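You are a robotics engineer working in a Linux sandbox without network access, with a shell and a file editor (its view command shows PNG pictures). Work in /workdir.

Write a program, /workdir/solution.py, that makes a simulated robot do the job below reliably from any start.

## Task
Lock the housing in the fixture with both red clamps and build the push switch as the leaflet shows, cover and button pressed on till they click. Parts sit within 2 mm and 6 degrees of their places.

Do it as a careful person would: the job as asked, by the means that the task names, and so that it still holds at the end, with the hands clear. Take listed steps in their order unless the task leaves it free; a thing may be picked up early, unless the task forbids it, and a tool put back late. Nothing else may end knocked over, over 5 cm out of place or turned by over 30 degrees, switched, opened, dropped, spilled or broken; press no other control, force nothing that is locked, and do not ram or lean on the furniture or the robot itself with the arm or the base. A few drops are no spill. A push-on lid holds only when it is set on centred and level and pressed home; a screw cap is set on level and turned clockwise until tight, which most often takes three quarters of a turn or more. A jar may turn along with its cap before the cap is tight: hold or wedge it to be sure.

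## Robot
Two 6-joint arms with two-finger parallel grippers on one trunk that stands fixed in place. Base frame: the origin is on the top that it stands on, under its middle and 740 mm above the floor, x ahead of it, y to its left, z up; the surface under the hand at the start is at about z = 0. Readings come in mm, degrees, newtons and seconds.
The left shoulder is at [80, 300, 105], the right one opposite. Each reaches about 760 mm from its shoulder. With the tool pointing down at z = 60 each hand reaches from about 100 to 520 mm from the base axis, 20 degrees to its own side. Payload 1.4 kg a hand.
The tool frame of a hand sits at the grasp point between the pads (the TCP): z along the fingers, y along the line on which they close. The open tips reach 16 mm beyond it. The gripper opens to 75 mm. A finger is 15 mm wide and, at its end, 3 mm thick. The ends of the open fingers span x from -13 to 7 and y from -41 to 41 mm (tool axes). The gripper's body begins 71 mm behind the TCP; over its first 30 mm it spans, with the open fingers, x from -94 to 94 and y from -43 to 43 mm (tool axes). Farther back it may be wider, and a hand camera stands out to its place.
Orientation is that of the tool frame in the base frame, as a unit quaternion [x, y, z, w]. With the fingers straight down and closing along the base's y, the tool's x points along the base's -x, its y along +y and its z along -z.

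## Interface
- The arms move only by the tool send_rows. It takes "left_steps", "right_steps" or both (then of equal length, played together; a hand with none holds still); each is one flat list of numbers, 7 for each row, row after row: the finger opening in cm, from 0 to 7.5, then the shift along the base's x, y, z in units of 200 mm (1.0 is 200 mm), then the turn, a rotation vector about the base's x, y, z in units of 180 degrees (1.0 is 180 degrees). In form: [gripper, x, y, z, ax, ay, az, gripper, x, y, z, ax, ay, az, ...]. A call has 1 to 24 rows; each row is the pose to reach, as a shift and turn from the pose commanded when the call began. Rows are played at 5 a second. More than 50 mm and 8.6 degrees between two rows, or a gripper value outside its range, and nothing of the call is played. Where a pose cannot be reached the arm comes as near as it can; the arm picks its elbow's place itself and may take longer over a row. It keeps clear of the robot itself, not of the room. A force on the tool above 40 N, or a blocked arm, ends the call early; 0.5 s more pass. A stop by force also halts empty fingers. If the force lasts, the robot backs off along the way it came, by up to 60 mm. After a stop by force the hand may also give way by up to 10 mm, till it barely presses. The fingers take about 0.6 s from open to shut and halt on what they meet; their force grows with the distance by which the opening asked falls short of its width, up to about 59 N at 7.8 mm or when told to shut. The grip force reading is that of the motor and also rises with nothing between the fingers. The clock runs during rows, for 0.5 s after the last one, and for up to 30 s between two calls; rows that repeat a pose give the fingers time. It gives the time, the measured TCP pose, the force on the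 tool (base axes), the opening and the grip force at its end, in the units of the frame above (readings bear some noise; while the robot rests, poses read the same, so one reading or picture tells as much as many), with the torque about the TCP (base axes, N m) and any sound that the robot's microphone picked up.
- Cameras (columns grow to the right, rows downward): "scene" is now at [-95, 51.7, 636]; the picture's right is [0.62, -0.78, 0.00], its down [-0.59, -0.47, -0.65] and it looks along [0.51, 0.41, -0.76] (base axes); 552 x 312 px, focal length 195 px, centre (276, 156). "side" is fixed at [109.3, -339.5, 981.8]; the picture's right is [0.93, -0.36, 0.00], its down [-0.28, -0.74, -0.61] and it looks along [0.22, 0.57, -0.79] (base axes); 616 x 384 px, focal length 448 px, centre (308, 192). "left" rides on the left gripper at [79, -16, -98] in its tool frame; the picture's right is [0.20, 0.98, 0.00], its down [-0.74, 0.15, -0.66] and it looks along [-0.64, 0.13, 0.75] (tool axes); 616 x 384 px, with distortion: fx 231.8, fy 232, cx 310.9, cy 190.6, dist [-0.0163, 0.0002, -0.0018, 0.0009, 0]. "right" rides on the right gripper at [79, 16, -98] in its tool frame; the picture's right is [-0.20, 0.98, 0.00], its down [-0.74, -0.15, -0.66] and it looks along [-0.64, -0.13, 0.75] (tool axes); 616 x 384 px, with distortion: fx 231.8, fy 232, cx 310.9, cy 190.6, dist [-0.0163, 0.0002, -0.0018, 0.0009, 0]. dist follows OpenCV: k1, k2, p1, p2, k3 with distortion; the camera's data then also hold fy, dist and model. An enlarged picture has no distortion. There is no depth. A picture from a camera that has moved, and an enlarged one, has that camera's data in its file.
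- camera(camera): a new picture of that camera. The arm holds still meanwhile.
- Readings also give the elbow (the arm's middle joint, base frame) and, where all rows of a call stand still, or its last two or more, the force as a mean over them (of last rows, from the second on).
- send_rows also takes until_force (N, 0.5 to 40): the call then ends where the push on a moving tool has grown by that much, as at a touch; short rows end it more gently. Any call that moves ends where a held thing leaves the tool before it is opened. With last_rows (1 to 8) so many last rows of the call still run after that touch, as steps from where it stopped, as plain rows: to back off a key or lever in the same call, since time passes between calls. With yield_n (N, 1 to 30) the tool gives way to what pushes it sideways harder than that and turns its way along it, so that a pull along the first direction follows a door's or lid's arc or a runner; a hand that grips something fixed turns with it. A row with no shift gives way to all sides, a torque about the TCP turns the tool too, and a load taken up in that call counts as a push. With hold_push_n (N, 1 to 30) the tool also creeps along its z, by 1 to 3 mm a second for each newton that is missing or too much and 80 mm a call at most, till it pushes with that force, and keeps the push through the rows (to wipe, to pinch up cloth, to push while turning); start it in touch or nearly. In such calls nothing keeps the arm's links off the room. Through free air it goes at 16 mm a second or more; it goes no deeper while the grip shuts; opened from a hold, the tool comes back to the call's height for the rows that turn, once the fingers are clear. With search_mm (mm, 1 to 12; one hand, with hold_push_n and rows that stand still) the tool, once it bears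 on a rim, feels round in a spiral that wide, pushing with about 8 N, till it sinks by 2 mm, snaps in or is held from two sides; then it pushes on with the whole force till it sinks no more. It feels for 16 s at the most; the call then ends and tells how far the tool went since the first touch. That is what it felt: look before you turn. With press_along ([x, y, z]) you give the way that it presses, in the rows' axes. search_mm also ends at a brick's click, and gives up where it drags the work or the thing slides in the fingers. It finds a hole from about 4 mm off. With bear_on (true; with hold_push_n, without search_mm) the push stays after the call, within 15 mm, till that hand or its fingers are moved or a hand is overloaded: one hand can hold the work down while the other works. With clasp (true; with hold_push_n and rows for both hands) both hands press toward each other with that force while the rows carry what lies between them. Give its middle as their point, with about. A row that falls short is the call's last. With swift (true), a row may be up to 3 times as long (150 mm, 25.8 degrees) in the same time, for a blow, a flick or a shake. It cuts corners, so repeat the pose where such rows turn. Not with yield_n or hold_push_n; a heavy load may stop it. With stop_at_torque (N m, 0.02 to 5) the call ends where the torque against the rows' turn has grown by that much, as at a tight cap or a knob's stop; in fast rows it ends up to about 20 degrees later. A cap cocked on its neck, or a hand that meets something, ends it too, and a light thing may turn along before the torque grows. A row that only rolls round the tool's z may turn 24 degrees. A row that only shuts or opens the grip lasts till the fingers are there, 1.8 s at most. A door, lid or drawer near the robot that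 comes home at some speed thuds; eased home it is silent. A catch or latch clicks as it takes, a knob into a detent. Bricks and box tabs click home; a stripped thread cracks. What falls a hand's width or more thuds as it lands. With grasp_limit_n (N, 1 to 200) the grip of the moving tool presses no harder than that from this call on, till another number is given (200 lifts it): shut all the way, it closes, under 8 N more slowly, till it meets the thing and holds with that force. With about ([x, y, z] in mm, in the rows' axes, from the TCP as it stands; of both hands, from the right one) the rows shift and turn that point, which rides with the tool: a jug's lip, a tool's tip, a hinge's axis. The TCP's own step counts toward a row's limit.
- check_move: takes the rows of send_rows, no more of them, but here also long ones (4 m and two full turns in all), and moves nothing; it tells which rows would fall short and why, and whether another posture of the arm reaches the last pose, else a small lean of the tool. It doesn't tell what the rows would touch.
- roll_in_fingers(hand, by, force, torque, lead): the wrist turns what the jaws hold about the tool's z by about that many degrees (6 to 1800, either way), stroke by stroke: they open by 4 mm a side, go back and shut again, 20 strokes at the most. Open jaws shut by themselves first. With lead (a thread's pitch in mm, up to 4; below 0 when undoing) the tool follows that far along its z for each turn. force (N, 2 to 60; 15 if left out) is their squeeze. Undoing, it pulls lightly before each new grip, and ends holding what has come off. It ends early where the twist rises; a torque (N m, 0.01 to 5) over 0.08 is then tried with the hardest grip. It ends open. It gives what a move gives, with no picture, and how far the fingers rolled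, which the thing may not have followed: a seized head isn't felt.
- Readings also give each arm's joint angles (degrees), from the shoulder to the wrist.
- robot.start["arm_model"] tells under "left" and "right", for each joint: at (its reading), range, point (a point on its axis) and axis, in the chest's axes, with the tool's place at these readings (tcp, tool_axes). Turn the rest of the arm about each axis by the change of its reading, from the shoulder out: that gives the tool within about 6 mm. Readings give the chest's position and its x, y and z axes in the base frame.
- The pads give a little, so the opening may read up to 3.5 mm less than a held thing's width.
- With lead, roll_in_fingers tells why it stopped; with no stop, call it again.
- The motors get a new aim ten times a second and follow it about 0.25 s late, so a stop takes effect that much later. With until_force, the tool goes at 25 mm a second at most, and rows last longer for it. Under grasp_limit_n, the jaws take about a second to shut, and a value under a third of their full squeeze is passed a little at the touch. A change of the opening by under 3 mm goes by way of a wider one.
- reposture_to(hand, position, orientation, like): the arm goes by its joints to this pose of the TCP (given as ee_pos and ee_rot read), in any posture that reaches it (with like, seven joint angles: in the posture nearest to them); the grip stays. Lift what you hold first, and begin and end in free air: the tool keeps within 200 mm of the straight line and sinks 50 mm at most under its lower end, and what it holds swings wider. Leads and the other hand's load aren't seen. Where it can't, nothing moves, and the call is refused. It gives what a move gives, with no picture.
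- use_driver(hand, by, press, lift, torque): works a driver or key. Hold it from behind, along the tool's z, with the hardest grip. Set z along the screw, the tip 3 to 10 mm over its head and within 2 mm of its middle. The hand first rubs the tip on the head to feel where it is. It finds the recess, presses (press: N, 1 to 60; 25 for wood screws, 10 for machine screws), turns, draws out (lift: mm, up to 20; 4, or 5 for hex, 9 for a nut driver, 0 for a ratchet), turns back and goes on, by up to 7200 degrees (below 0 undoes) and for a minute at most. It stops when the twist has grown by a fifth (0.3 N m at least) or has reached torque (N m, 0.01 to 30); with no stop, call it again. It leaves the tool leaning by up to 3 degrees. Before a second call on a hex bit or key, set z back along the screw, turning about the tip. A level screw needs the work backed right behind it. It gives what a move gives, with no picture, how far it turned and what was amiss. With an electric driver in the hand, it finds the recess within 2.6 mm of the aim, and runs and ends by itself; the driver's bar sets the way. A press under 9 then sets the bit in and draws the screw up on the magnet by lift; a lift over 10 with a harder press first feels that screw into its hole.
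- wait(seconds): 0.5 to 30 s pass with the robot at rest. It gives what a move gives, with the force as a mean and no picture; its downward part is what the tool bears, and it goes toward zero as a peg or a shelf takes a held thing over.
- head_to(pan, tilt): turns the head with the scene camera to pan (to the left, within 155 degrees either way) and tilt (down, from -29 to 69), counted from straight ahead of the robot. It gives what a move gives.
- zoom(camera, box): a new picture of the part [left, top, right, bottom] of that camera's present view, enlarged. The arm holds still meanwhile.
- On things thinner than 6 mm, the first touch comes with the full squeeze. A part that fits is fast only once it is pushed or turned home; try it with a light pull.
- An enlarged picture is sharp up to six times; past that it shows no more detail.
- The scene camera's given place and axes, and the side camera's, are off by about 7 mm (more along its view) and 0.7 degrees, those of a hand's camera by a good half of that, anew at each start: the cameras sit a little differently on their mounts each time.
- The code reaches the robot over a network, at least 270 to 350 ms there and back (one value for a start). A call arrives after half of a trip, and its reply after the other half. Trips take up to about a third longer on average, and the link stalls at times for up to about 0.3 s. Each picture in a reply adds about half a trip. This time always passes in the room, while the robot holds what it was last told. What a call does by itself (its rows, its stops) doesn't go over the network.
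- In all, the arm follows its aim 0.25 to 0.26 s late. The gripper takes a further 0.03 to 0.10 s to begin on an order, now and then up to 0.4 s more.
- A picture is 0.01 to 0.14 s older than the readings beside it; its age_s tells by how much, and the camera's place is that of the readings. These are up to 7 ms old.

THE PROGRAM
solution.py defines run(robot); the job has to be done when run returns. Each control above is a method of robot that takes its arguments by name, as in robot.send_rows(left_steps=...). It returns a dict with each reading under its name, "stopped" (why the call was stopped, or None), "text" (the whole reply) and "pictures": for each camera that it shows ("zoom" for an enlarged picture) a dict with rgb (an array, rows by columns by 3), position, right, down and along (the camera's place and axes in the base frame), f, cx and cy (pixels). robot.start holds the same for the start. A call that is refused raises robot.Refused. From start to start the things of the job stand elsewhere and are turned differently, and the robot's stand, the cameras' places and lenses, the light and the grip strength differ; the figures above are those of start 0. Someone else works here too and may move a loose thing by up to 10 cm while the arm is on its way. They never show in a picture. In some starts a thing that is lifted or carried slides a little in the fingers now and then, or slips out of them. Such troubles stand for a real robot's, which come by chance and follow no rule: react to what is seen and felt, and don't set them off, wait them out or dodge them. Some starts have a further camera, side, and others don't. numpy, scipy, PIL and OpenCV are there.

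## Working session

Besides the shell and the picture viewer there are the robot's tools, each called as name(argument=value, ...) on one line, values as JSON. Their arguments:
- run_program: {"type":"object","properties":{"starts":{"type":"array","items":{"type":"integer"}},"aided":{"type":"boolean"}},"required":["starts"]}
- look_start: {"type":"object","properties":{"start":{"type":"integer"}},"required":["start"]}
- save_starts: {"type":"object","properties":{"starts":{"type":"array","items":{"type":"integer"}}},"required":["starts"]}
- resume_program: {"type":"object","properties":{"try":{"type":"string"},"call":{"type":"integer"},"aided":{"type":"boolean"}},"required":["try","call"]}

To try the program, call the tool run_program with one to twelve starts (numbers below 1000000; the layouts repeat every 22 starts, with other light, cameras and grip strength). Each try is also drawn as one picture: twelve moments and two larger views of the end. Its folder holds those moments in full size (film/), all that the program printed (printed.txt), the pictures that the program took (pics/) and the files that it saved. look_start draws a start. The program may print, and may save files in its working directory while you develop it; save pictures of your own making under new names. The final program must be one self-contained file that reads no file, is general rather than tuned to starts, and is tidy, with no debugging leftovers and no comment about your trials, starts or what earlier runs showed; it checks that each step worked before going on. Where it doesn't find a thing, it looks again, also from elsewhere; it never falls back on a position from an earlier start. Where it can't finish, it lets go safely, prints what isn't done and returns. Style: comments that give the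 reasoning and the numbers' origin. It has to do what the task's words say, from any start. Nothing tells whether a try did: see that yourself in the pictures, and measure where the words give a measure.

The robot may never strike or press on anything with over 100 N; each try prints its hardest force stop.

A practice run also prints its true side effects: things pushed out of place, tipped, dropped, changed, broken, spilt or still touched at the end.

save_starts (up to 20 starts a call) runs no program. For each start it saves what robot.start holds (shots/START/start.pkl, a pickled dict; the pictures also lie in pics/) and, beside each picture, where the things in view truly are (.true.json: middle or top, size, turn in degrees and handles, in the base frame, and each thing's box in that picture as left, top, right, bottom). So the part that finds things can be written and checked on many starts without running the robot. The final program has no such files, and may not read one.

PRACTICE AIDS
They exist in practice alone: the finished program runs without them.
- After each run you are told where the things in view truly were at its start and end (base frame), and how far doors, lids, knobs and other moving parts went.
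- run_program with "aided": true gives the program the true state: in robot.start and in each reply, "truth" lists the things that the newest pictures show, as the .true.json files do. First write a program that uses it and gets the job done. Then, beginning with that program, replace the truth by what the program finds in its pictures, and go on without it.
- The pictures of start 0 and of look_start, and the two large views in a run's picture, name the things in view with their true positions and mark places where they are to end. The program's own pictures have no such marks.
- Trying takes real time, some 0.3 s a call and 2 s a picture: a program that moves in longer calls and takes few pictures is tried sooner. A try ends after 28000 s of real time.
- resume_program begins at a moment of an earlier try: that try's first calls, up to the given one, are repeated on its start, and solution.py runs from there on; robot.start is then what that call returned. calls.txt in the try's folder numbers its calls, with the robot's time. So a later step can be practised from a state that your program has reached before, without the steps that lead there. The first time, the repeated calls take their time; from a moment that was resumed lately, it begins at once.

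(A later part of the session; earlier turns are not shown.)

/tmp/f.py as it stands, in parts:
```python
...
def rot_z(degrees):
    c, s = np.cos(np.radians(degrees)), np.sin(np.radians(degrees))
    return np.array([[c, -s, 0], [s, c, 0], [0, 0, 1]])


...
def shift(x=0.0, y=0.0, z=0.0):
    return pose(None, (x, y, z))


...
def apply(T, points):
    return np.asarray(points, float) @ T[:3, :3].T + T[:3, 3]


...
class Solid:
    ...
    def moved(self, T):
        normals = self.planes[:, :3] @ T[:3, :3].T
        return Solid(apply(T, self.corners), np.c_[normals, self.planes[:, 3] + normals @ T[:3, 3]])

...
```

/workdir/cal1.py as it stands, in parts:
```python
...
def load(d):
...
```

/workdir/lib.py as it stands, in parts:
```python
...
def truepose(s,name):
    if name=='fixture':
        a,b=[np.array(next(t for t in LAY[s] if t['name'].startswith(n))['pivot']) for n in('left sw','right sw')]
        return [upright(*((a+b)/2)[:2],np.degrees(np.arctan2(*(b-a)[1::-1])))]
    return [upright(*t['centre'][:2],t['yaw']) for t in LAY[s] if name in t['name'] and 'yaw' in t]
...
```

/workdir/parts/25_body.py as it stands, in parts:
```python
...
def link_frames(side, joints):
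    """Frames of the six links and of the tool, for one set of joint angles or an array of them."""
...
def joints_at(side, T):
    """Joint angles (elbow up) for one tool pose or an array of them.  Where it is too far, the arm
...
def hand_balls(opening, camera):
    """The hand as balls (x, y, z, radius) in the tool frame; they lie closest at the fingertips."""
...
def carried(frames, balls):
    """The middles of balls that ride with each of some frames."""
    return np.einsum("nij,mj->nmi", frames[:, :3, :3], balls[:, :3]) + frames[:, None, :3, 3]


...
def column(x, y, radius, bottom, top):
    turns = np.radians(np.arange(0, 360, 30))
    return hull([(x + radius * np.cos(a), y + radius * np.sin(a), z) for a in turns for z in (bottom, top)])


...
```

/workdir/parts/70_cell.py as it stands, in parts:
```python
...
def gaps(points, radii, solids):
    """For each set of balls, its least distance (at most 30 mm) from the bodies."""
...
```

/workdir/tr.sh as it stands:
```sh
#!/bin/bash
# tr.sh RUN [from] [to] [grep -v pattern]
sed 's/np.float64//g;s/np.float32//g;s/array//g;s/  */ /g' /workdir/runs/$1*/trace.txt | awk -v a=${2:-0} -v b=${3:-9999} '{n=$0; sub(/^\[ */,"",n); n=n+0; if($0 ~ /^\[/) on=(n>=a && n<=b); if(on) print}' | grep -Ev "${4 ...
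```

View /workdir/v/a.png

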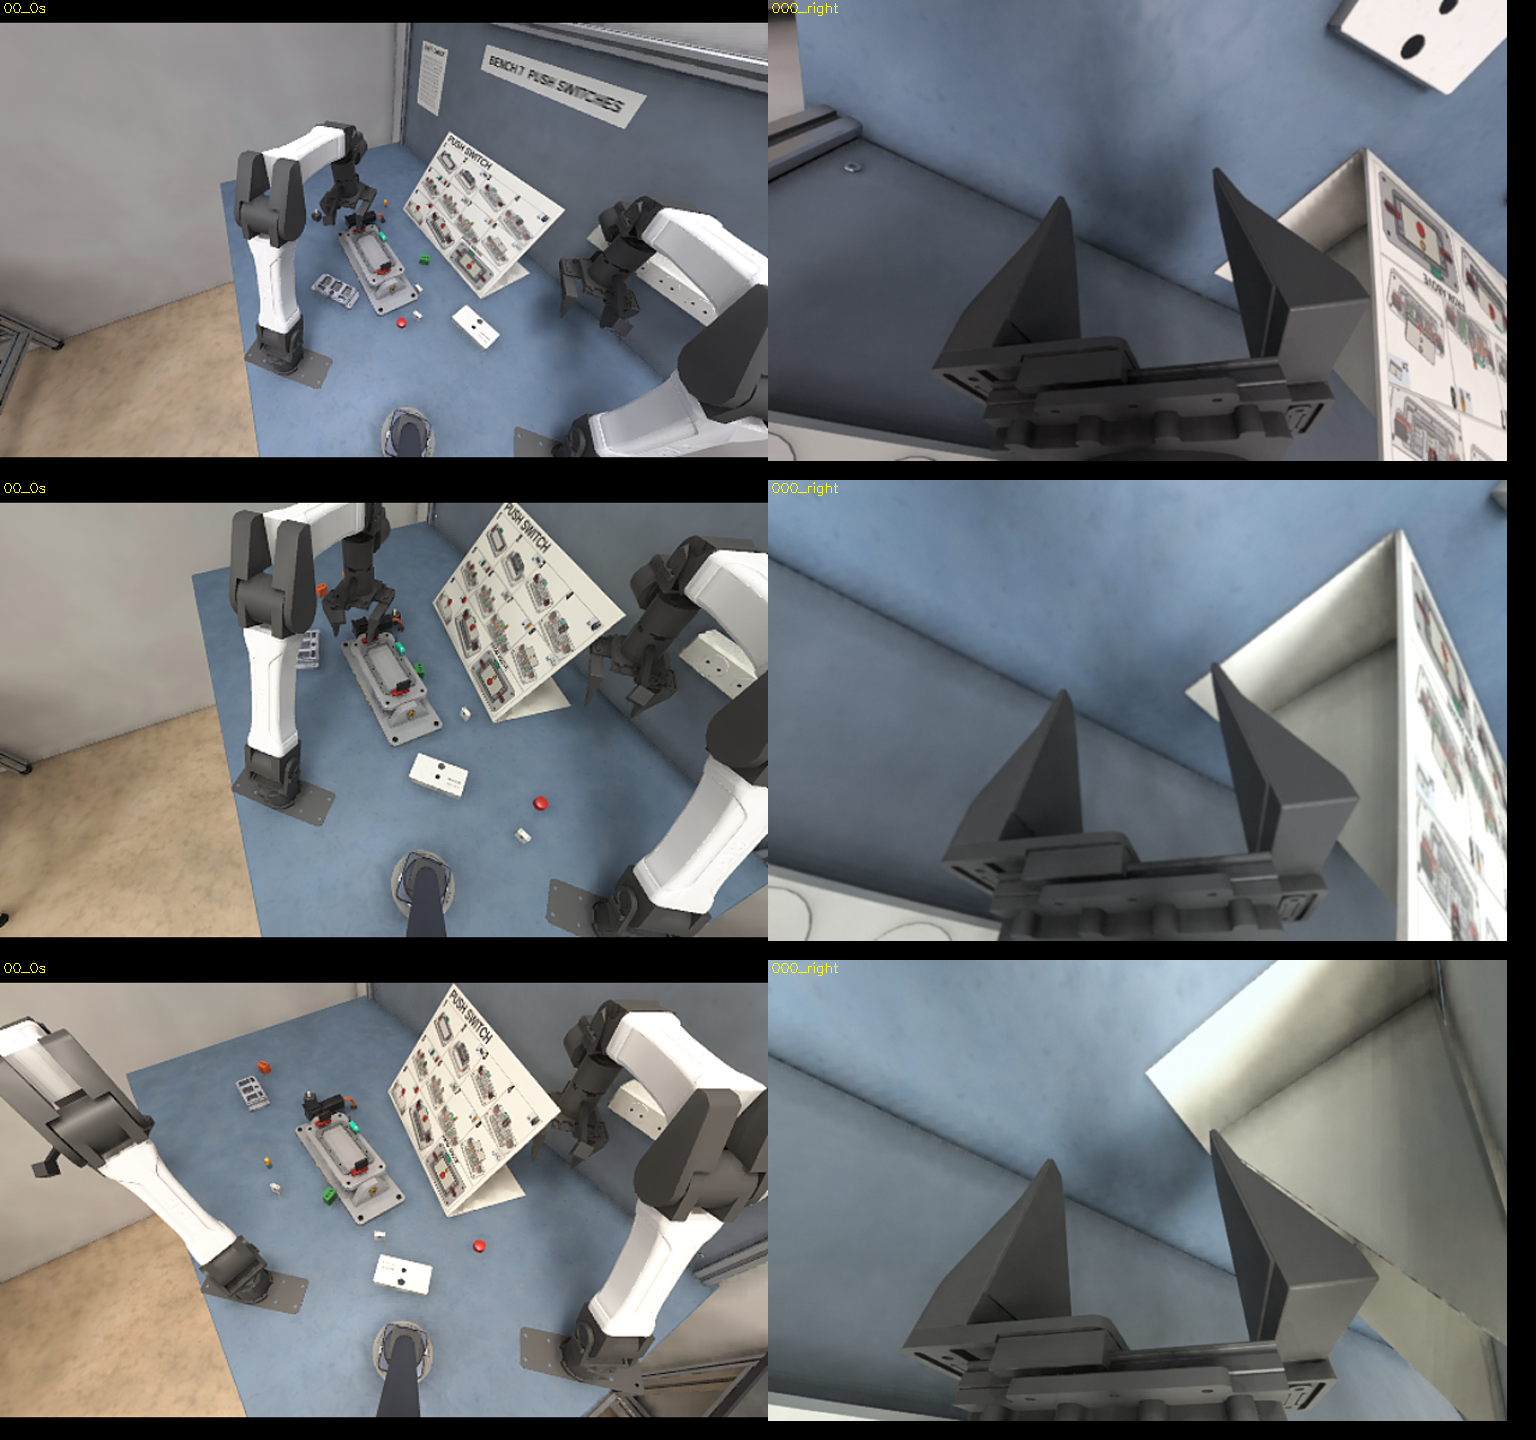

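```bash
cd /workdir && cat > h7.py <<'E'
from lib import *
import lib;lib.say=lambda *a:None
class R: pass
rows={}
for d in sorted(glob.glob('shots/*'),key=lambda d:int(d.split('/')[1])):
    s=int(d.split('/')[1]);r=R();r.start=pickle.load(open(d+'/start.pkl','rb'));J=Job(r)
    T=truepose(s%22,'leaflet')[0];leaf=[x.moved(T) for x in KINDS['leaflet'].shape.solids];F=truepose(s%22,'fixture')[0];n=F[:3,1];wall=(apply(T,KINDS['leaflet'].corners)@n).max()
    fix=[x.moved(F) for x in KINDS['fixture'].shape.solids]+[column(*apply(F,(e*83,0,0))[:2],30,60,101) for e in(-1,1)]
    for arm in J.arms.values():
        q=arm.joints;row=[];park=np.r_[q[0],FOLDED[1:]];rad=-rot_z(q[0])[:,0]
        for op,back,up in((75,0,0),(0,0,0),(0,90,0),(0,90,15),(0,130,15)):
            balls=hand_balls(op,arm.mount)
            # denser wrist and rail
            balls=np.r_[balls,[(x,y,z,0) for x in np.linspace(-98,6,9) for y in np.array([-1,1])*max(50,op/2+33) for z in(-55,-70,-85)],[(-44,0,z,34) for z in range(-110,-240,-12)]];balls[:,3]=np.where(balls[:,3]>30,34,0)
            route=[joints_at(arm.side,shift(*(back*rad+(0,0,up)))@arm.T),park]
            P=np.concatenate([np.linspace(a,b,25) for a,b in zip([q,*route],route)]);pts=carried(link_frames(arm.side,P)[-1],balls);g=gaps(pts,balls[:,3],leaf);f=gaps(pts,balls[:,3],fix);w=((pts@n)+balls[:,3]).max(1)-wall
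            row.append((round(g.min()),round(f.min()),round(w.max()-w[0]) if w.max()>-30 else 0))
        if any(min(a,b)<22 or c>0 for a,b,c in row): rows[(s%22,arm.side,round(q[0]/4),round(arm.T[2,3]/40))]=(round(q[0]),row)
for k in sorted(rows): print(k,rows[k])
E
python3 h7.py
```

```text
(0, 'left', 0, 3) (0, [(30, 11, 0), (30, 15, 0), (30, 15, 0), (30, 15, 0), (30, 15, 0)])
(2, 'left', 0, 3) (0, [(30, 5, 0), (30, 26, 0), (30, 26, 0), (30, 26, 0), (30, 26, 0)])
(4, 'left', 0, 3) (0, [(30, 30, 0), (30, 30, 0), (30, 16, 0), (30, 17, 0), (30, 15, 0)])
(5, 'right', 3, 3) (11, [(17, 30, 0), (9, 30, 0), (9, 30, 0), (9, 30, 0), (9, 30, 0)])
(6, 'left', 0, 3) (-1, [(30, 30, 0), (30, 30, 0), (30, 16, 0), (30, 18, 0), (30, 17, 0)])
(7, 'right', 3, 3) (12, [(1, 30, 0), (15, 30, 0), (11, 30, 0), (11, 30, 0), (11, 30, 0)])
(9, 'left', 0, 3) (-1, [(30, 30, 0), (30, 30, 0), (30, 15, 0), (30, 17, 0), (30, 13, 0)])
(11, 'right', 3, 3) (12, [(-1, 30, 0), (7, 30, 0), (6, 30, 0), (4, 30, 0), (5, 30, 0)])
(11, 'right', 3, 5) (13, [(-1, 30, 0), (3, 30, 0), (3, 30, 0), (3, 30, 0), (3, 30, 0)])
(12, 'left', 0, 3) (-1, [(30, 7, 0), (30, 8, 0), (30, 8, 0), (30, 8, 0), (30, 8, 0)])
(12, 'right', 0, 3) (0, [(9, 30, 0), (22, 30, 0), (22, 30, 0), (22, 30, 0), (22, 30, 0)])
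(13, 'left', 0, 3) (0, [(30, 14, 0), (30, 16, 0), (30, 16, 0), (30, 16, 0), (30, 16, 0)])
(14, 'left', 0, 3) (0, [(30, 7, 0), (30, 11, 0), (30, 11, 0), (30, 11, 0), (30, 11, 0)])
(14, 'right', 3, 3) (12, [(1, 30, 0), (12, 30, 0), (17, 30, 0), (17, 30, 0), (17, 30, 0)])
(15, 'left', 0, 3) (-1, [(30, 8, 0), (30, 8, 0), (30, 8, 0), (30, 8, 0), (30, 8, 0)])
(16, 'right', 0, 3) (1, [(5, 30, 0), (7, 30, 0), (7, 30, 0), (7, 30, 0), (7, 30, 0)])
(17, 'left', 0, 3) (-1, [(30, 7, 0), (30, 12, 0), (30, 12, 0), (30, 12, 0), (30, 12, 0)])
(17, 'right', 3, 3) (12, [(-3, 30, 0), (-3, 30, 0), (-3, 30, 0), (-3, 30, 0), (-3, 30, 0)])
(18, 'right', 0, 3) (0, [(30, 6, 0), (30, 21, 0), (30, 21, 0), (30, 21, 0), (30, 21, 0)])
(19, 'left', 0, 3) (-1, [(30, 7, 0), (30, 10, 0), (30, 10, 0), (30, 10, 0), (30, 10, 0)])
(20, 'left', 0, 3) (-1, [(30, 11, 0), (30, 14, 0), (30, 14, 0), (30, 14, 0), (30, 14, 0)])
```

```bash
cd /workdir && W=200 ./tr.sh 049_start78 228 262 " route |hints" | head -60
```

```text
[228] fit second cord grip sup 0.58 mer 0.56 L2170 f1390 off (-0.4 -0.1 1.4 | -0.3 0.1 -0.0) sig 1.3 0.4 0.7s
[231] settle (-1.1 0.6 -1.5 | -0.5 -0.3 -0.1) -> (0.3 -0.6 0.7 | 0.2 0.2 -0.1) in 3
[232] closed 21.0 22.0 22.0
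[234] fit second cord grip sup 0.60 mer 0.59 L1732 f1348 off (-0.3 -0.7 0.7 | -0.3 0.9 -1.0) sig 1.7 2.7 0.5s
[234] ADVANCE second cord grip clock 568.5
[234] deliver second cord grip 0.7500574990527367 inf False
[236] fit fixture sup 0.59 mer 0.58 L3317 f472 off (1.9 0.1 -2.1 | 0.0 -0.4 -0.1) sig 3.6 0.9 2.1s
[236] fit housing sup 0.46 mer 0.40 L2610 f472 off (-0.3 0.3 -0.3 | 0.3 0.7 0.2) sig 0.5 0.3 0.2s
[236] fit second cord grip sup 0.64 mer 0.64 L606 f472 off (0.1 -0.4 0.4 | -0.1 0.0 0.0) sig 1.2 1.6 0.5s
[238] settle (3.2 -3.1 22.7 | -0.1 -1.2 0.3) -> (0.0 0.2 -0.3 | 0.0 0.1 0.1) in 2
[239] fit fixture sup 0.55 mer 0.54 L3019 f508 off (0.7 -0.1 0.3 | 0.0 -0.3 0.0) sig 2.0 0.5 10.7s
[239] fit housing sup 0.42 mer 0.41 L2943 f508 off (-0.1 0.2 -0.2 | 0.3 0.0 -0.1) sig 0.4 0.3 0.2s
[239] fit second cord grip sup 0.59 mer 0.59 L655 f508 off (0.1 -0.4 0.4 | 0.1 -0.1 -0.0) sig 1.3 1.6 0.6s
[239] settle (0.2 0.0 -0.4 | 0.1 0.2 -0.0) -> (0.2 0.0 -0.4 | 0.1 0.2 -0.0) in 0
[239] entry (-0.1 0.7 4.1 | 1.1 0.5 0.0)
[240] down (0.4 -0.5 5.6 | 0.5 0.2 0.0) 11.1 []
[241] fit fixture sup 0.56 mer 0.55 L2685 f529 off (0.1 -0.3 -1.5 | -0.1 -0.1 0.0) sig 1.5 0.4 9.4s
[241] fit housing sup 0.48 mer 0.44 L3343 f529 off (-0.1 -0.3 -0.3 | -0.4 0.0 -0.3) sig 0.4 0.2 0.5s
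[241] fit second cord grip sup 0.68 mer 0.67 L318 f529 off (0.1 -0.2 0.4 | 0.5 0.0 0.0) sig 1.3 1.6 0.3s
[241] seen (-0.0 0.0 6.8 | 1.1 0.3 0.1)
[245] fit fixture sup 0.56 mer 0.56 L3714 f557 off (-0.2 0.3 0.5 | 0.1 -0.0 0.0) sig 1.9 0.5 1.4s
[245] fit housing sup 0.40 mer 0.37 L3181 f557 off (-0.3 0.4 0.2 | 0.2 0.3 0.2) sig 0.4 0.2 0.2s
[245] fit second cord grip sup 0.67 mer 0.67 L462 f557 off (-0.3 0.2 0.5 | -0.3 0.0 0.1) sig 2.1 1.2 0.3s
[245] seat second cord grip (-0.2 0.0 0.7 | -0.2 0.1 0.1)
[245] ADVANCE lamp clock 603.6
[245] choice lamp 6.2 ('left', '(-4.9 -2.8 36.3 | -39.0 145.5 10.4)', '(0.0 0.0 0.0 | 0.0 0.0 0.0)', (32.0))
[247] fit lamp sup 0.58 mer 0.57 L985 f1080 off (2.3 -1.8 1.8 | -0.6 -0.1 3.6) sig 4.2 4.6 1.5s
[249] TEXT send_rows stopped in row 1 (left hand): the force on the tool passed its limit at 40 N (the readings are from after the stop); the commanded pose is now the measured one stopped in row 1 (l
[249] SETBACK the left arm reports: stopped in row 1 (left hand): the force on the tool passed its limit at 40 N (the readings are from after the stop); the commanded pose is now the measured one 
[250] ADVANCE lamp clock 621.2
[250] choice lamp 5.5 ('left', '(-4.9 2.9 36.3 | 39.0 145.5 -10.4)', '(0.0 0.0 0.0 | 0.0 0.0 0.0)', (32.0))
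[254] fit lamp sup 0.62 mer 0.62 L1043 f1115 off (-1.1 -0.8 -0.2 | 0.0 0.2 1.4) sig 3.8 2.2 1.8s
[255] settle (3.9 -1.5 4.2 | -0.8 1.0 -1.4) -> (-2.8 -0.8 -2.7 | -0.8 -0.3 -1.2) in 1
[257] fit lamp sup 0.57 mer 0.56 L1063 f1000 off (0.7 -0.6 0.5 | 0.1 0.3 -0.3) sig 2.3 1.6 0.8s
[260] settle (3.5 -1.7 3.0 | 0.4 0.9 0.1) -> (-0.0 -0.6 0.5 | 0.4 0.3 0.3) in 3
[261] fit lamp sup 0.55 mer 0.54 L1088 f1031 off (-0.1 -0.3 -1.0 | 0.1 0.2 -0.5) sig 1.8 1.4 6.1s
```

```bash
cd /workdir && W=200 ./tr.sh 049_start77 385 680 " route |hints| fit | settle " | head -90
```

```text
[393] closed 55.6 56.0 56.0
[395] ADVANCE cover clock 923.5
[395] deliver cover 0.6293372537495532 inf False
[409] entry (0.1 0.1 4.0 | 1.4 1.1 -0.1)
[410] down (-0.3 0.6 28.5 | 0.8 0.7 -0.1) -0.7 []
[411] seen (0.1 0.0 27.9 | 0.8 0.8 -0.1)
[421] entry (0.4 0.4 5.1 | 0.8 0.8 -0.1)
[422] down (0.2 0.6 29.7 | 0.4 0.5 -0.1) -1.7 []
[423] seen (0.3 0.4 29.4 | 0.3 0.5 -0.1)
[427] entry (1.7 -0.0 5.0 | 0.2 -0.1 -0.1)
[428] down (1.7 0.1 26.8 | -0.7 -0.7 -0.1) -2.7 []
[429] seen (1.9 -0.3 26.5 | -0.8 -0.8 -0.1)
[437] entry (-1.2 -0.2 5.1 | 1.4 0.4 -0.4)
[438] down (-1.9 1.0 28.2 | 1.1 0.1 -0.4) 2.8 []
[439] seen (-1.9 0.9 28.4 | 1.1 0.1 -0.4)
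[449] entry (-0.1 -1.0 4.1 | 1.3 0.4 0.0)
[450] down (0.2 -1.5 27.7 | 0.7 -0.1 0.1) 0.5 []
[451] seen (0.3 -1.7 27.6 | 0.6 -0.1 0.0)
[468] entry (-0.1 1.6 4.2 | 1.3 0.1 -0.0)
[469] down (-0.4 2.0 28.7 | 0.9 -0.2 0.0) 1.0 []
[470] seen (-0.2 1.6 28.5 | 0.7 -0.3 -0.0)
[471] SETBACK the cover does not go in 
[473] ADVANCE cover clock 1062.4
[473] deliver cover 4.639849145619179 inf False
[489] entry (-0.3 0.3 4.1 | 1.3 1.1 0.3)
[490] down (-0.3 0.2 27.5 | 0.7 0.7 0.3) 1.4 []
[491] seen (-0.0 -0.1 27.8 | 0.6 0.7 0.2)
[496] entry (0.3 0.1 4.8 | 0.6 0.7 0.2)
[497] down (0.1 0.4 29.3 | 0.2 0.5 0.2) -0.8 []
[498] seen (0.2 0.1 29.5 | 0.2 0.4 0.2)
[507] entry (1.3 0.6 5.6 | 0.5 0.3 0.2)
[508] down (1.1 0.8 30.1 | 0.1 -0.0 0.2) 0.6 []
[509] seen (1.3 0.5 30.0 | 0.0 -0.1 0.2)
[522] entry (-1.1 -0.3 4.7 | 1.0 0.7 -0.2)
[523] down (-1.4 0.1 28.9 | 0.7 0.4 -0.3) 1.5 []
[524] seen (-1.6 -0.4 28.6 | 0.5 0.4 -0.3)
[532] entry (0.4 -1.0 5.1 | 0.8 -0.1 -0.4)
[533] down (0.4 -1.0 28.9 | 0.2 -0.5 -0.3) -1.0 []
[534] seen (0.2 -1.1 28.6 | 0.1 -0.6 -0.4)
[545] entry (0.6 0.8 3.5 | 0.9 0.6 0.1)
[546] down (0.3 1.3 28.8 | 0.8 0.5 0.1) 2.2 []
[547] seen (0.4 1.1 28.9 | 0.7 0.4 0.1)
[548] SETBACK the cover does not go in 
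[550] ADVANCE cover clock 1192.3
[550] deliver cover 8.631681485842114 10.415393281691646 (320.0 400.0 0.0 | 0.0 0.0 -60.0)
[558] entry (-0.0 0.0 3.1 | 0.9 0.5 0.0)
[559] down (0.6 -0.6 27.0 | 0.4 0.0 0.0) 1.4 []
[560] seen (0.5 -0.7 27.2 | 0.3 -0.1 0.1)
[567] entry (0.2 0.2 5.8 | 0.9 0.1 0.2)
[568] down (-0.2 0.6 27.8 | 0.3 -0.3 0.2) -0.9 []
[569] seen (-0.3 0.5 28.1 | 0.2 -0.4 0.2)
[575] entry (1.0 0.6 3.2 | 1.5 0.8 0.1)
[576] down (0.9 0.6 26.7 | 1.0 0.5 0.1) -0.7 []
[577] seen (1.2 0.4 26.7 | 0.9 0.3 0.0)
[584] entry (-0.9 0.2 5.5 | 0.9 1.4 0.0)
[585] down (-1.4 0.7 26.4 | 0.1 0.9 0.0) -2.4 []
[586] seen (-1.4 0.6 27.0 | 0.1 0.9 -0.0)
[590] entry (-0.3 -0.6 5.1 | 0.2 0.9 0.0)
[591] down (-0.5 -0.4 29.1 | -0.3 0.5 0.0) -1.8 []
[592] seen (-0.3 -0.7 29.4 | -0.4 0.5 0.0)
[607] entry (0.1 1.7 4.2 | 0.2 0.4 -0.0)
[608] down (0.3 2.3 28.1 | -0.2 -0.1 -0.0) 0.1 []
[609] seen (0.3 1.9 28.4 | -0.3 -0.1 -0.0)
[610] SETBACK the cover does not go in 
[612] ADVANCE cover clock 1334.1
[612] deliver cover 12.622138088710615 10.394572587819269 (320.0 400.0 0.0 | 0.0 0.0 -60.0)
[619] ADVANCE cover clock 1348.7
[619] choice cover 1.3 ('left', '(0.0 0.0 21.4 | 0.0 180.0 0.0)', '(0.0 0.0 0.0 | 0.0 0.0 0.0)', (75.0))
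[626] closed 55.5 56.0 56.0
[628] ADVANCE cover clock 1370.7
[628] deliver cover 0.8395642071394542 inf False
[641] entry (0.3 0.7 4.5 | 0.6 0.3 -0.4)
[642] down (1.1 -1.7 22.0 | -1.4 -0.5 -0.4) -1.4 []
[643] seen (1.1 -1.7 22.1 | -1.4 -0.4 -0.4)
[647] entry (0.2 0.0 5.4 | 0.8 0.6 0.3)
[648] TEXT send_rows None heard: snap
[648] down (-0.3 -0.1 16.6 | 0.1 0.5 0.3) 11.6 ['heard: snap']
[652] seat cover (-0.3 0.1 -0.3 | -0.3 0.2 0.1)
[652] ADVANCE button clock 1428.2
[652] choice button 1.2 ('left', '(-1.0 1.7 20.2 | 85.6 148.2 -7.5)', '(0.0 0.0 0.0 | 0.0 0.0 0.0)', (44.0))
[666] closed 22.4 24.0 24.0
[668] ADVANCE button clock 1469.5
[668] deliver button 0.5498105957111331 inf False
[673] entry (-0.1 0.5 4.4 | -1.0 -0.5 0.1)
[674] down (-0.0 0.8 37.8 | -0.9 -0.4 0.1) 9.4 []
[675] TEXT send_rows None heard: snap
[675] push 6 (0.1 -8.6 118.7 | -150.2 86.0 13.8) 14.2 ['heard: snap']
[679] seat button (0.4 -0.1 -0.4 | -0.7 -0.1 -179.9)
[680] END clock 1516.7
```

```bash
cd /workdir && ls && wc parts/*.py && cat parts/60_arm.py
```

```text
KEEP
__pycache__
ba.py
ba2.py
ba3.py
build.py
cal0.py
cal1.py
cal2.py
dims.py
dimsfinger.py
dimsfix.py
e1.py
e2.py
e3.py
e4.py
ed.py
fr.py
fr2.py
g1.py
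g2.py
g3.py
g4.py
g5.py
h1.py
h2.py
h3.py
h4.py
h5.py
h6.py
h7.py
harness.py
head.txt
layouts.json
lib.py
mktruth.py
mont.py
o0.txt
o1.txt
parts
parts_bak_ctx4
parts_bak_ctx7
parts_bak_ctx8
parts_bak_ctx9
pics
runs
safe_037.py
safe_044.py
shots
solution.py
src
start0
stiff.py
t1.py
t10.py
t11.py
t12.py
t13.py
t14.py
t2.py
t3.py
t4.py
t5.py
t6.py
t7.py
t8.py
t9.py
tab.py
tr.sh
v
   103    324   2692 parts/10_geom.py
   157    974   7510 parts/20_shape.py
   157   1240   8007 parts/25_body.py
   171   1082   8125 parts/30_models.py
   127    894   6770 parts/40_fit.py
   122    922   7505 parts/45_search.py
   116    742   5611 parts/50_belief.py
   239   1628  14101 parts/60_arm.py
   241   1554  13497 parts/70_cell.py
   282   1786  16299 parts/75_finding.py
   273   2578  19268 parts/80_planning.py
   317   1933  17156 parts/85_handling.py
   117    545   5314 parts/90_job.py
  2422  16202 131855 total
# ======================================================================================
# Moving one arm.  Paths are planned in the joint angles that the arm is believed to truly have.
# ======================================================================================

BACKLASH = np.array([0.19, 0.07, 0, 0, 0.1, 0.07])      # degrees that a link trails its motor
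FRICTION = np.array([[-0.3, -1.1, -0.6, -0.75, -0.67, -0.45],     # degrees that a motor trails its command,
                     [0.27, 0.65, 0.75, 0.55, 0.67, 0.53]])        # when its angle falls and when it rises
CLOSE = 300                                             # mm from a shoulder
STIFFNESS = 0.5                                         # N for each mm that the command lies below a touch


class Setback(Exception):
    """A step did not work out.  Things may have changed, so look again before going on."""


class Barred(Setback):
    """The robot would not go that near to its own body.  Nothing has moved."""


class Arm:
    def __init__(self, robot, side, belief):
        self.robot, self.side, self.belief = robot, side, belief
        self.tool, self.camera = side + " tool", side + " camera"
        self.command = self.motors(robot.start)
        self.mount = inv(tool_frame(side, self.command)) @ View(robot.start["pictures"][side]).given
        belief.add_arm(side, self.command, self.mount)
        self.grip = self.opening = FULL_OPENING
        self.lag = FRICTION + [-BACKLASH, BACKLASH]
        self.in_step = False        # whether the robot's commanded pose is known exactly
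        self.held, self.width = None, 0.0       # the part between the fingers
        self.parked = np.r_[self.command[0] + 9 * SIDES[side], FOLDED[1:]]
        self.sounds, self.force = [], 0.0       # what was heard, and the last upward force on the tool

    @property
    def joints(self):
        read = self.belief.read[self.side]
        return read + self.belief.bias(self.side, read)

    @property
    def T(self):
        return self.belief.pose(self.tool)

    def solve(self, T):
        return joints_at(self.side, T @ inv(self.belief.value[self.tool]))

    @property
    def offsets(self):
        return self.belief.value[self.side][:6]

    def is_parked(self):
        return norm(self.belief.read[self.side] - self.parked) < 6

    def room(self, joints):
        return joint_room(joints - self.offsets)

    def guard(self, joints, opening):
        """Distance of the hand from where the robot refuses to take it; that goes by the joint readings."""
        frames, balls = link_frames(self.side, joints - self.offsets), hand_balls(opening, self.mount)
        hand, upper_arm = carried(frames[-1], balls), (frames[1][:, None, :3, 3], frames[2][:, None, :3, 3], UPPER_ARM_GUARD)
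        return np.min([(off_segment(hand, a, b) - balls[:, 3]).min(1) - radius for a, b, radius in (*GUARDS, upper_arm)], 0)

    def motors(self, reply):
        """The joint readings are rounded, so they give the hand's turn and the TCP reading its place."""
        q, sign = reply[self.side + "_joint angles"], SIDES[self.side]
        rough = tool_frame(self.side, [-sign * q[0], q[1], q[3] - 90, q[4] - 90, sign * (q[5] - 90), sign * q[6]])
        return joints_at(self.side, pose(rough[:3, :3], reply[self.side + "_ee_pos"]))

    def passed(self, motor_path):
        """The links follow their motors through the backlash."""
        links = self.belief.read[self.side]
        for motors in motor_path:
            links = np.clip(links, motors - BACKLASH, motors + BACKLASH)
        self.belief.arm_moved(self.side, links)

    def rows(self, commands):
        origin, rows, turn = tool_frame(self.side, self.command), [], np.zeros(3)
        for T in tool_frame(self.side, commands):
            last, turn = turn, Rotation.from_matrix(T[:3, :3] @ origin[:3, :3].T).as_rotvec() / np.pi
            if norm(turn - last) > 1:       # past half a turn, keep going the same way round
                turn -= 2 * unit(turn)
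            rows += [self.grip / 10, *(T - origin)[:3, 3] / 200, *turn]
        return {self.side + "_steps": [float(v) for v in rows]}

    def send(self, commands, **options):
        """Play joint commands as rows.  Gives the motors' angles at the end.  Near its guards the robot
        is asked first, because a move that it cuts short leaves the commanded pose unknown."""
        commands = np.array(commands)
        if self.in_step and (commands != self.command).any() and self.guard(commands + self.offsets, self.grip).min() < 15:
            if "robot's body" in self.robot.check_move(**self.rows(commands[::-1 - len(commands) // 24][::-1]))["text"]:
                raise Barred(f"the {self.side} arm would come too near to the robot's body")
        for first in range(0, len(commands), 24):
            reply = self.robot.send_rows(**self.rows(commands[first:first + 24]), **options)
            self.command = commands[first:first + 24][-1]
            self.opening, self.force = reply[self.side + "_opening"], reply[self.side + "_wrist_force"][2]
            self.sounds += [line for line in reply["text"].splitlines() if line.startswith("heard")]
            trouble = reply["stopped"] or next((words for words in ("out of reach", "leant on") if words in reply["text"]), None)
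            if trouble:
                self.command, self.in_step = self.motors(reply), False
                self.passed([self.command])
                raise Setback(f"the {self.side} arm reports: {trouble}")
        return self.motors(reply)

    def get_in_step(self):
        """Rows count from the commanded pose, which is not told.  This sets it outright, in free air.
        Close to its body the robot refuses that; the guess then has to serve for the way out."""
        if not self.in_step:
            T = tool_frame(self.side, self.command)
            with suppress(self.robot.Refused):
                reply = self.robot.reposture_to(hand=self.side, position=T[:3, 3].tolist(),
                                                orientation=Rotation.from_matrix(T[:3, :3]).as_quat().tolist())
                self.passed([self.motors(reply)])
                self.in_step = True

    def lead_to(self, commands, command):
        """Append steps up to a command, none over 8 degrees or 35 mm (25 mm with a load).  With the
        arm nearly stretched they shrink to a third, or the hand goes on creeping for seconds after them."""
        way = np.linspace(commands[-1], np.clip(command, JOINT_LOW - 2, JOINT_HIGH + 2), 33)
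        tools = tool_frame(self.side, way)
        lengths = np.linalg.norm(np.diff(tools[:, :3, 3], axis=0), axis=1) / (25 if self.held else 35)
        turns = np.degrees(Rotation.from_matrix(tools[1:, :3, :3] @ tools[:-1, :3, :3].transpose(0, 2, 1)).magnitude()) / 8
        slowing = np.interp(way[1:, 2], (STRETCHED - 10, STRETCHED + 10), (3, 1))
        steps = np.r_[0, np.cumsum(np.max([lengths, turns, np.abs(np.diff(way[:, 2])) / 8], 0) * slowing + 1e-6)]
        shares = np.interp(np.linspace(0, steps[-1], int(np.ceil(steps[-1])) + 1), steps, np.linspace(0, 1, 33))
        commands += [way[0] + share * (way[-1] - way[0]) for share in shares[1:]]

    def follow(self, path, touching=False):
        """Go along joint angles.  Each joint's command leads it by the lag that its friction causes in
        that direction; the lags are learnt from free moves."""
        start = at = self.belief.read[self.side]
        goals, run, commands = start + np.array(path) - self.joints, np.zeros(6), [self.command]
        goals += self.belief.bias(self.side, start) - self.belief.bias(self.side, goals)
        for goal in goals:
            step = np.where(np.abs(goal - at) > 0.04, goal - at, 0)
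            at, run = at + step, np.where(step * run < 0, step, run + step)
            led = at + self.lag[(step > 0).astype(int), range(6)]
            held = np.clip(commands[-1], *(at + 0.6 * self.lag))        # well short of slipping
            self.lead_to(commands, np.where(step != 0, led, held))
        motors = self.send(commands[1:] + commands[-1:] * 2)
        self.passed(goals - goals[-1] + motors if norm(goals[-1] - start) > 3 and not touching else [motors])
        if not touching and norm(np.diff(tool_frame(self.side, [motors, goals[-1]])[:, :3, 3], axis=0)) > 20:
            self.relax()
            raise Setback(f"something is in the {self.side} arm's way")
        lag = np.clip(self.command - self.belief.read[self.side], *(2 * FRICTION + [-BACKLASH, BACKLASH]))
        for j in np.flatnonzero((np.abs(run) > 1) & (np.abs(run) < 20) & (not touching)):
            self.lag[int(run[j] > 0), j] += 0.25 * (lag[j] - self.lag[int(run[j] > 0), j])

    def nudge(self, change):
        """Turn some joints by a little.  A joint that sticks is asked for more each time, starting from
        less than its usual lag, because it cannot be stopped once it slips."""
        at, way = self.belief.read[self.side], np.sign(change)
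        lead = way * np.maximum(way * (self.command - at), 0.8 * way * self.lag[(way > 0).astype(int), range(6)])
        commands = [self.command]
        self.lead_to(commands, np.where(way != 0, at + change + lead, self.command))
        self.passed([self.send(commands[1:] + commands[-1:] * 2)])

    def line(self, *poses, step=8.0):
        """Joint angles along straight lines from the present pose through the given ones."""
        path = []
        for A, B in zip((self.T, *poses), poses):
            twist = to_twist(inv(A) @ B)
            count = int(np.ceil(max(norm(twist[:3]) / step, norm(twist[3:]) / 4, 0.1)))
            path += [A @ from_twist(twist * t) for t in np.linspace(0, 1, count + 1)[1:]]
        return self.solve(np.array(path))

    def move(self, *poses, step=8.0, touching=False):
        path = self.line(*poses, step=step)
        if self.room(path).min() < -0.8:
            raise Setback(f"a move is beyond the {self.side} arm's joints")
        self.follow(path, touching=touching)

    def way_out(self, *poses):
        """A path as nearly along the lines as the joints allow, with 5 degrees to spare while the command is in doubt."""
        spare = 0 if self.in_step else 5
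        return np.r_[[self.joints], np.clip(self.line(*poses), JOINT_LOW + self.offsets + spare, JOINT_HIGH + self.offsets - spare)]

    def withdraw(self, *poses):
        self.follow(self.way_out(*poses), touching=True)

    def settle(self, T, within=0.5, height=1.5, point=(0, 0, TIP)):
        """Come to rest with a point of the tool where T puts it, within so many mm across and in
        height.  Friction leaves each joint that moves about 0.2 degrees off, so the last corrections
        use only the shoulder, for height, and the wrist, whose levers are short.
        Gives whether it had to move."""
        fine = [1, 3, 4, 5]
        for attempt in range(12):
            *links, tool = link_frames(self.side, self.joints)
            axes = np.array([link[:3, axis] for link, axis in zip(links, JOINT_AXES)])
            levers = np.radians(np.cross(axes, apply(tool, point) - [link[:3, 3] for link in links]))
            turn = Rotation.from_matrix(T[:3, :3] @ self.T[:3, :3].T).as_rotvec(degrees=True)
            change = np.zeros(6)
            change[fine] = np.linalg.solve(np.c_[levers, axes @ T[:3, 2]][fine].T,
                                           np.r_[apply(T, point) - apply(self.T, point), turn @ T[:3, 2]])
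            if norm(turn - change @ axes) > 1.0 + 0.1 * attempt or np.abs(change).max() > 2:
                self.move(T, step=15)
                continue
            reach = np.maximum(np.linalg.norm(levers, axis=1), 1.0)
            change[np.abs(change) * reach < np.array([1, height, 1, within, within, within]) * (1 + 0.08 * attempt)] = 0
            if not change.any():
                break
            self.nudge(change)
        return attempt > 0

    def dip(self, point):
        """The turn of the joints that lowers a point by 1 mm.  The shoulder is about level with the work,
        so it does that alone, and the joints that would stir the point sideways can stay stuck."""
        return np.eye(6)[1] * np.degrees(1 / (norm((point - shoulder(self.side))[:2]) - 20))

    def sink(self, joints):
        """The like for the fingertips down at the bench.  Close to the shoulder the elbow has to help, or they would swing inward."""
        tip, *moved = tool_frame(self.side, joints + np.eye(6)[:3] * [[0], [1], [1]])[:, :3] @ (0, 0, TIP, 1)
        if reach_of(tip) > CLOSE:
            return self.dip(tip)
        return np.r_[0, np.linalg.lstsq((moved - tip).T, (0, 0, -1), rcond=None)[0], 0, 0, 0]

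    def relax(self):
        """Stop pushing."""
        self.follow([self.joints], touching=True)

    def set_fingers(self, opening, **options):
        self.grip = float(np.clip(opening, 0, FULL_OPENING))
        self.passed([self.send([self.command] * 3, **options)])

    def picture(self, points=None):
        """A view of the hand camera, enlarged on the points if they are given."""
        (width, height), lens = self.robot.start["pictures"][self.side]["rgb"].shape[1::-1], self.robot.start["pictures"][self.side]
        zoom = 1
        if points is not None:
            seen = apply(inv(self.belief.pose(self.camera)), points)
            uv = np.clip(lens["f"] * seen[:, :2] / np.maximum(seen[:, 2:], 1) + (lens["cx"], lens["cy"]), 0, (width, height))
            zoom = min(6, *((width, height) / (np.ptp(uv, axis=0) + 1)))
        if zoom < 1.1:
            view = View(self.robot.camera(camera=self.side)["pictures"][self.side])
        else:
            half = np.array([width, height]) / zoom / 2
            middle = np.clip((uv.min(0) + uv.max(0)) / 2, half, (width, height) - half)
            view = View(self.robot.zoom(camera=self.side, box=[*(middle - half).tolist(), *(middle + half).tolist()])["pictures"]["zoom"])
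        self.passed([joints_at(self.side, view.given @ inv(self.mount))])
        view.camera, view.T = self.camera, self.belief.pose(self.camera)
        return view
```

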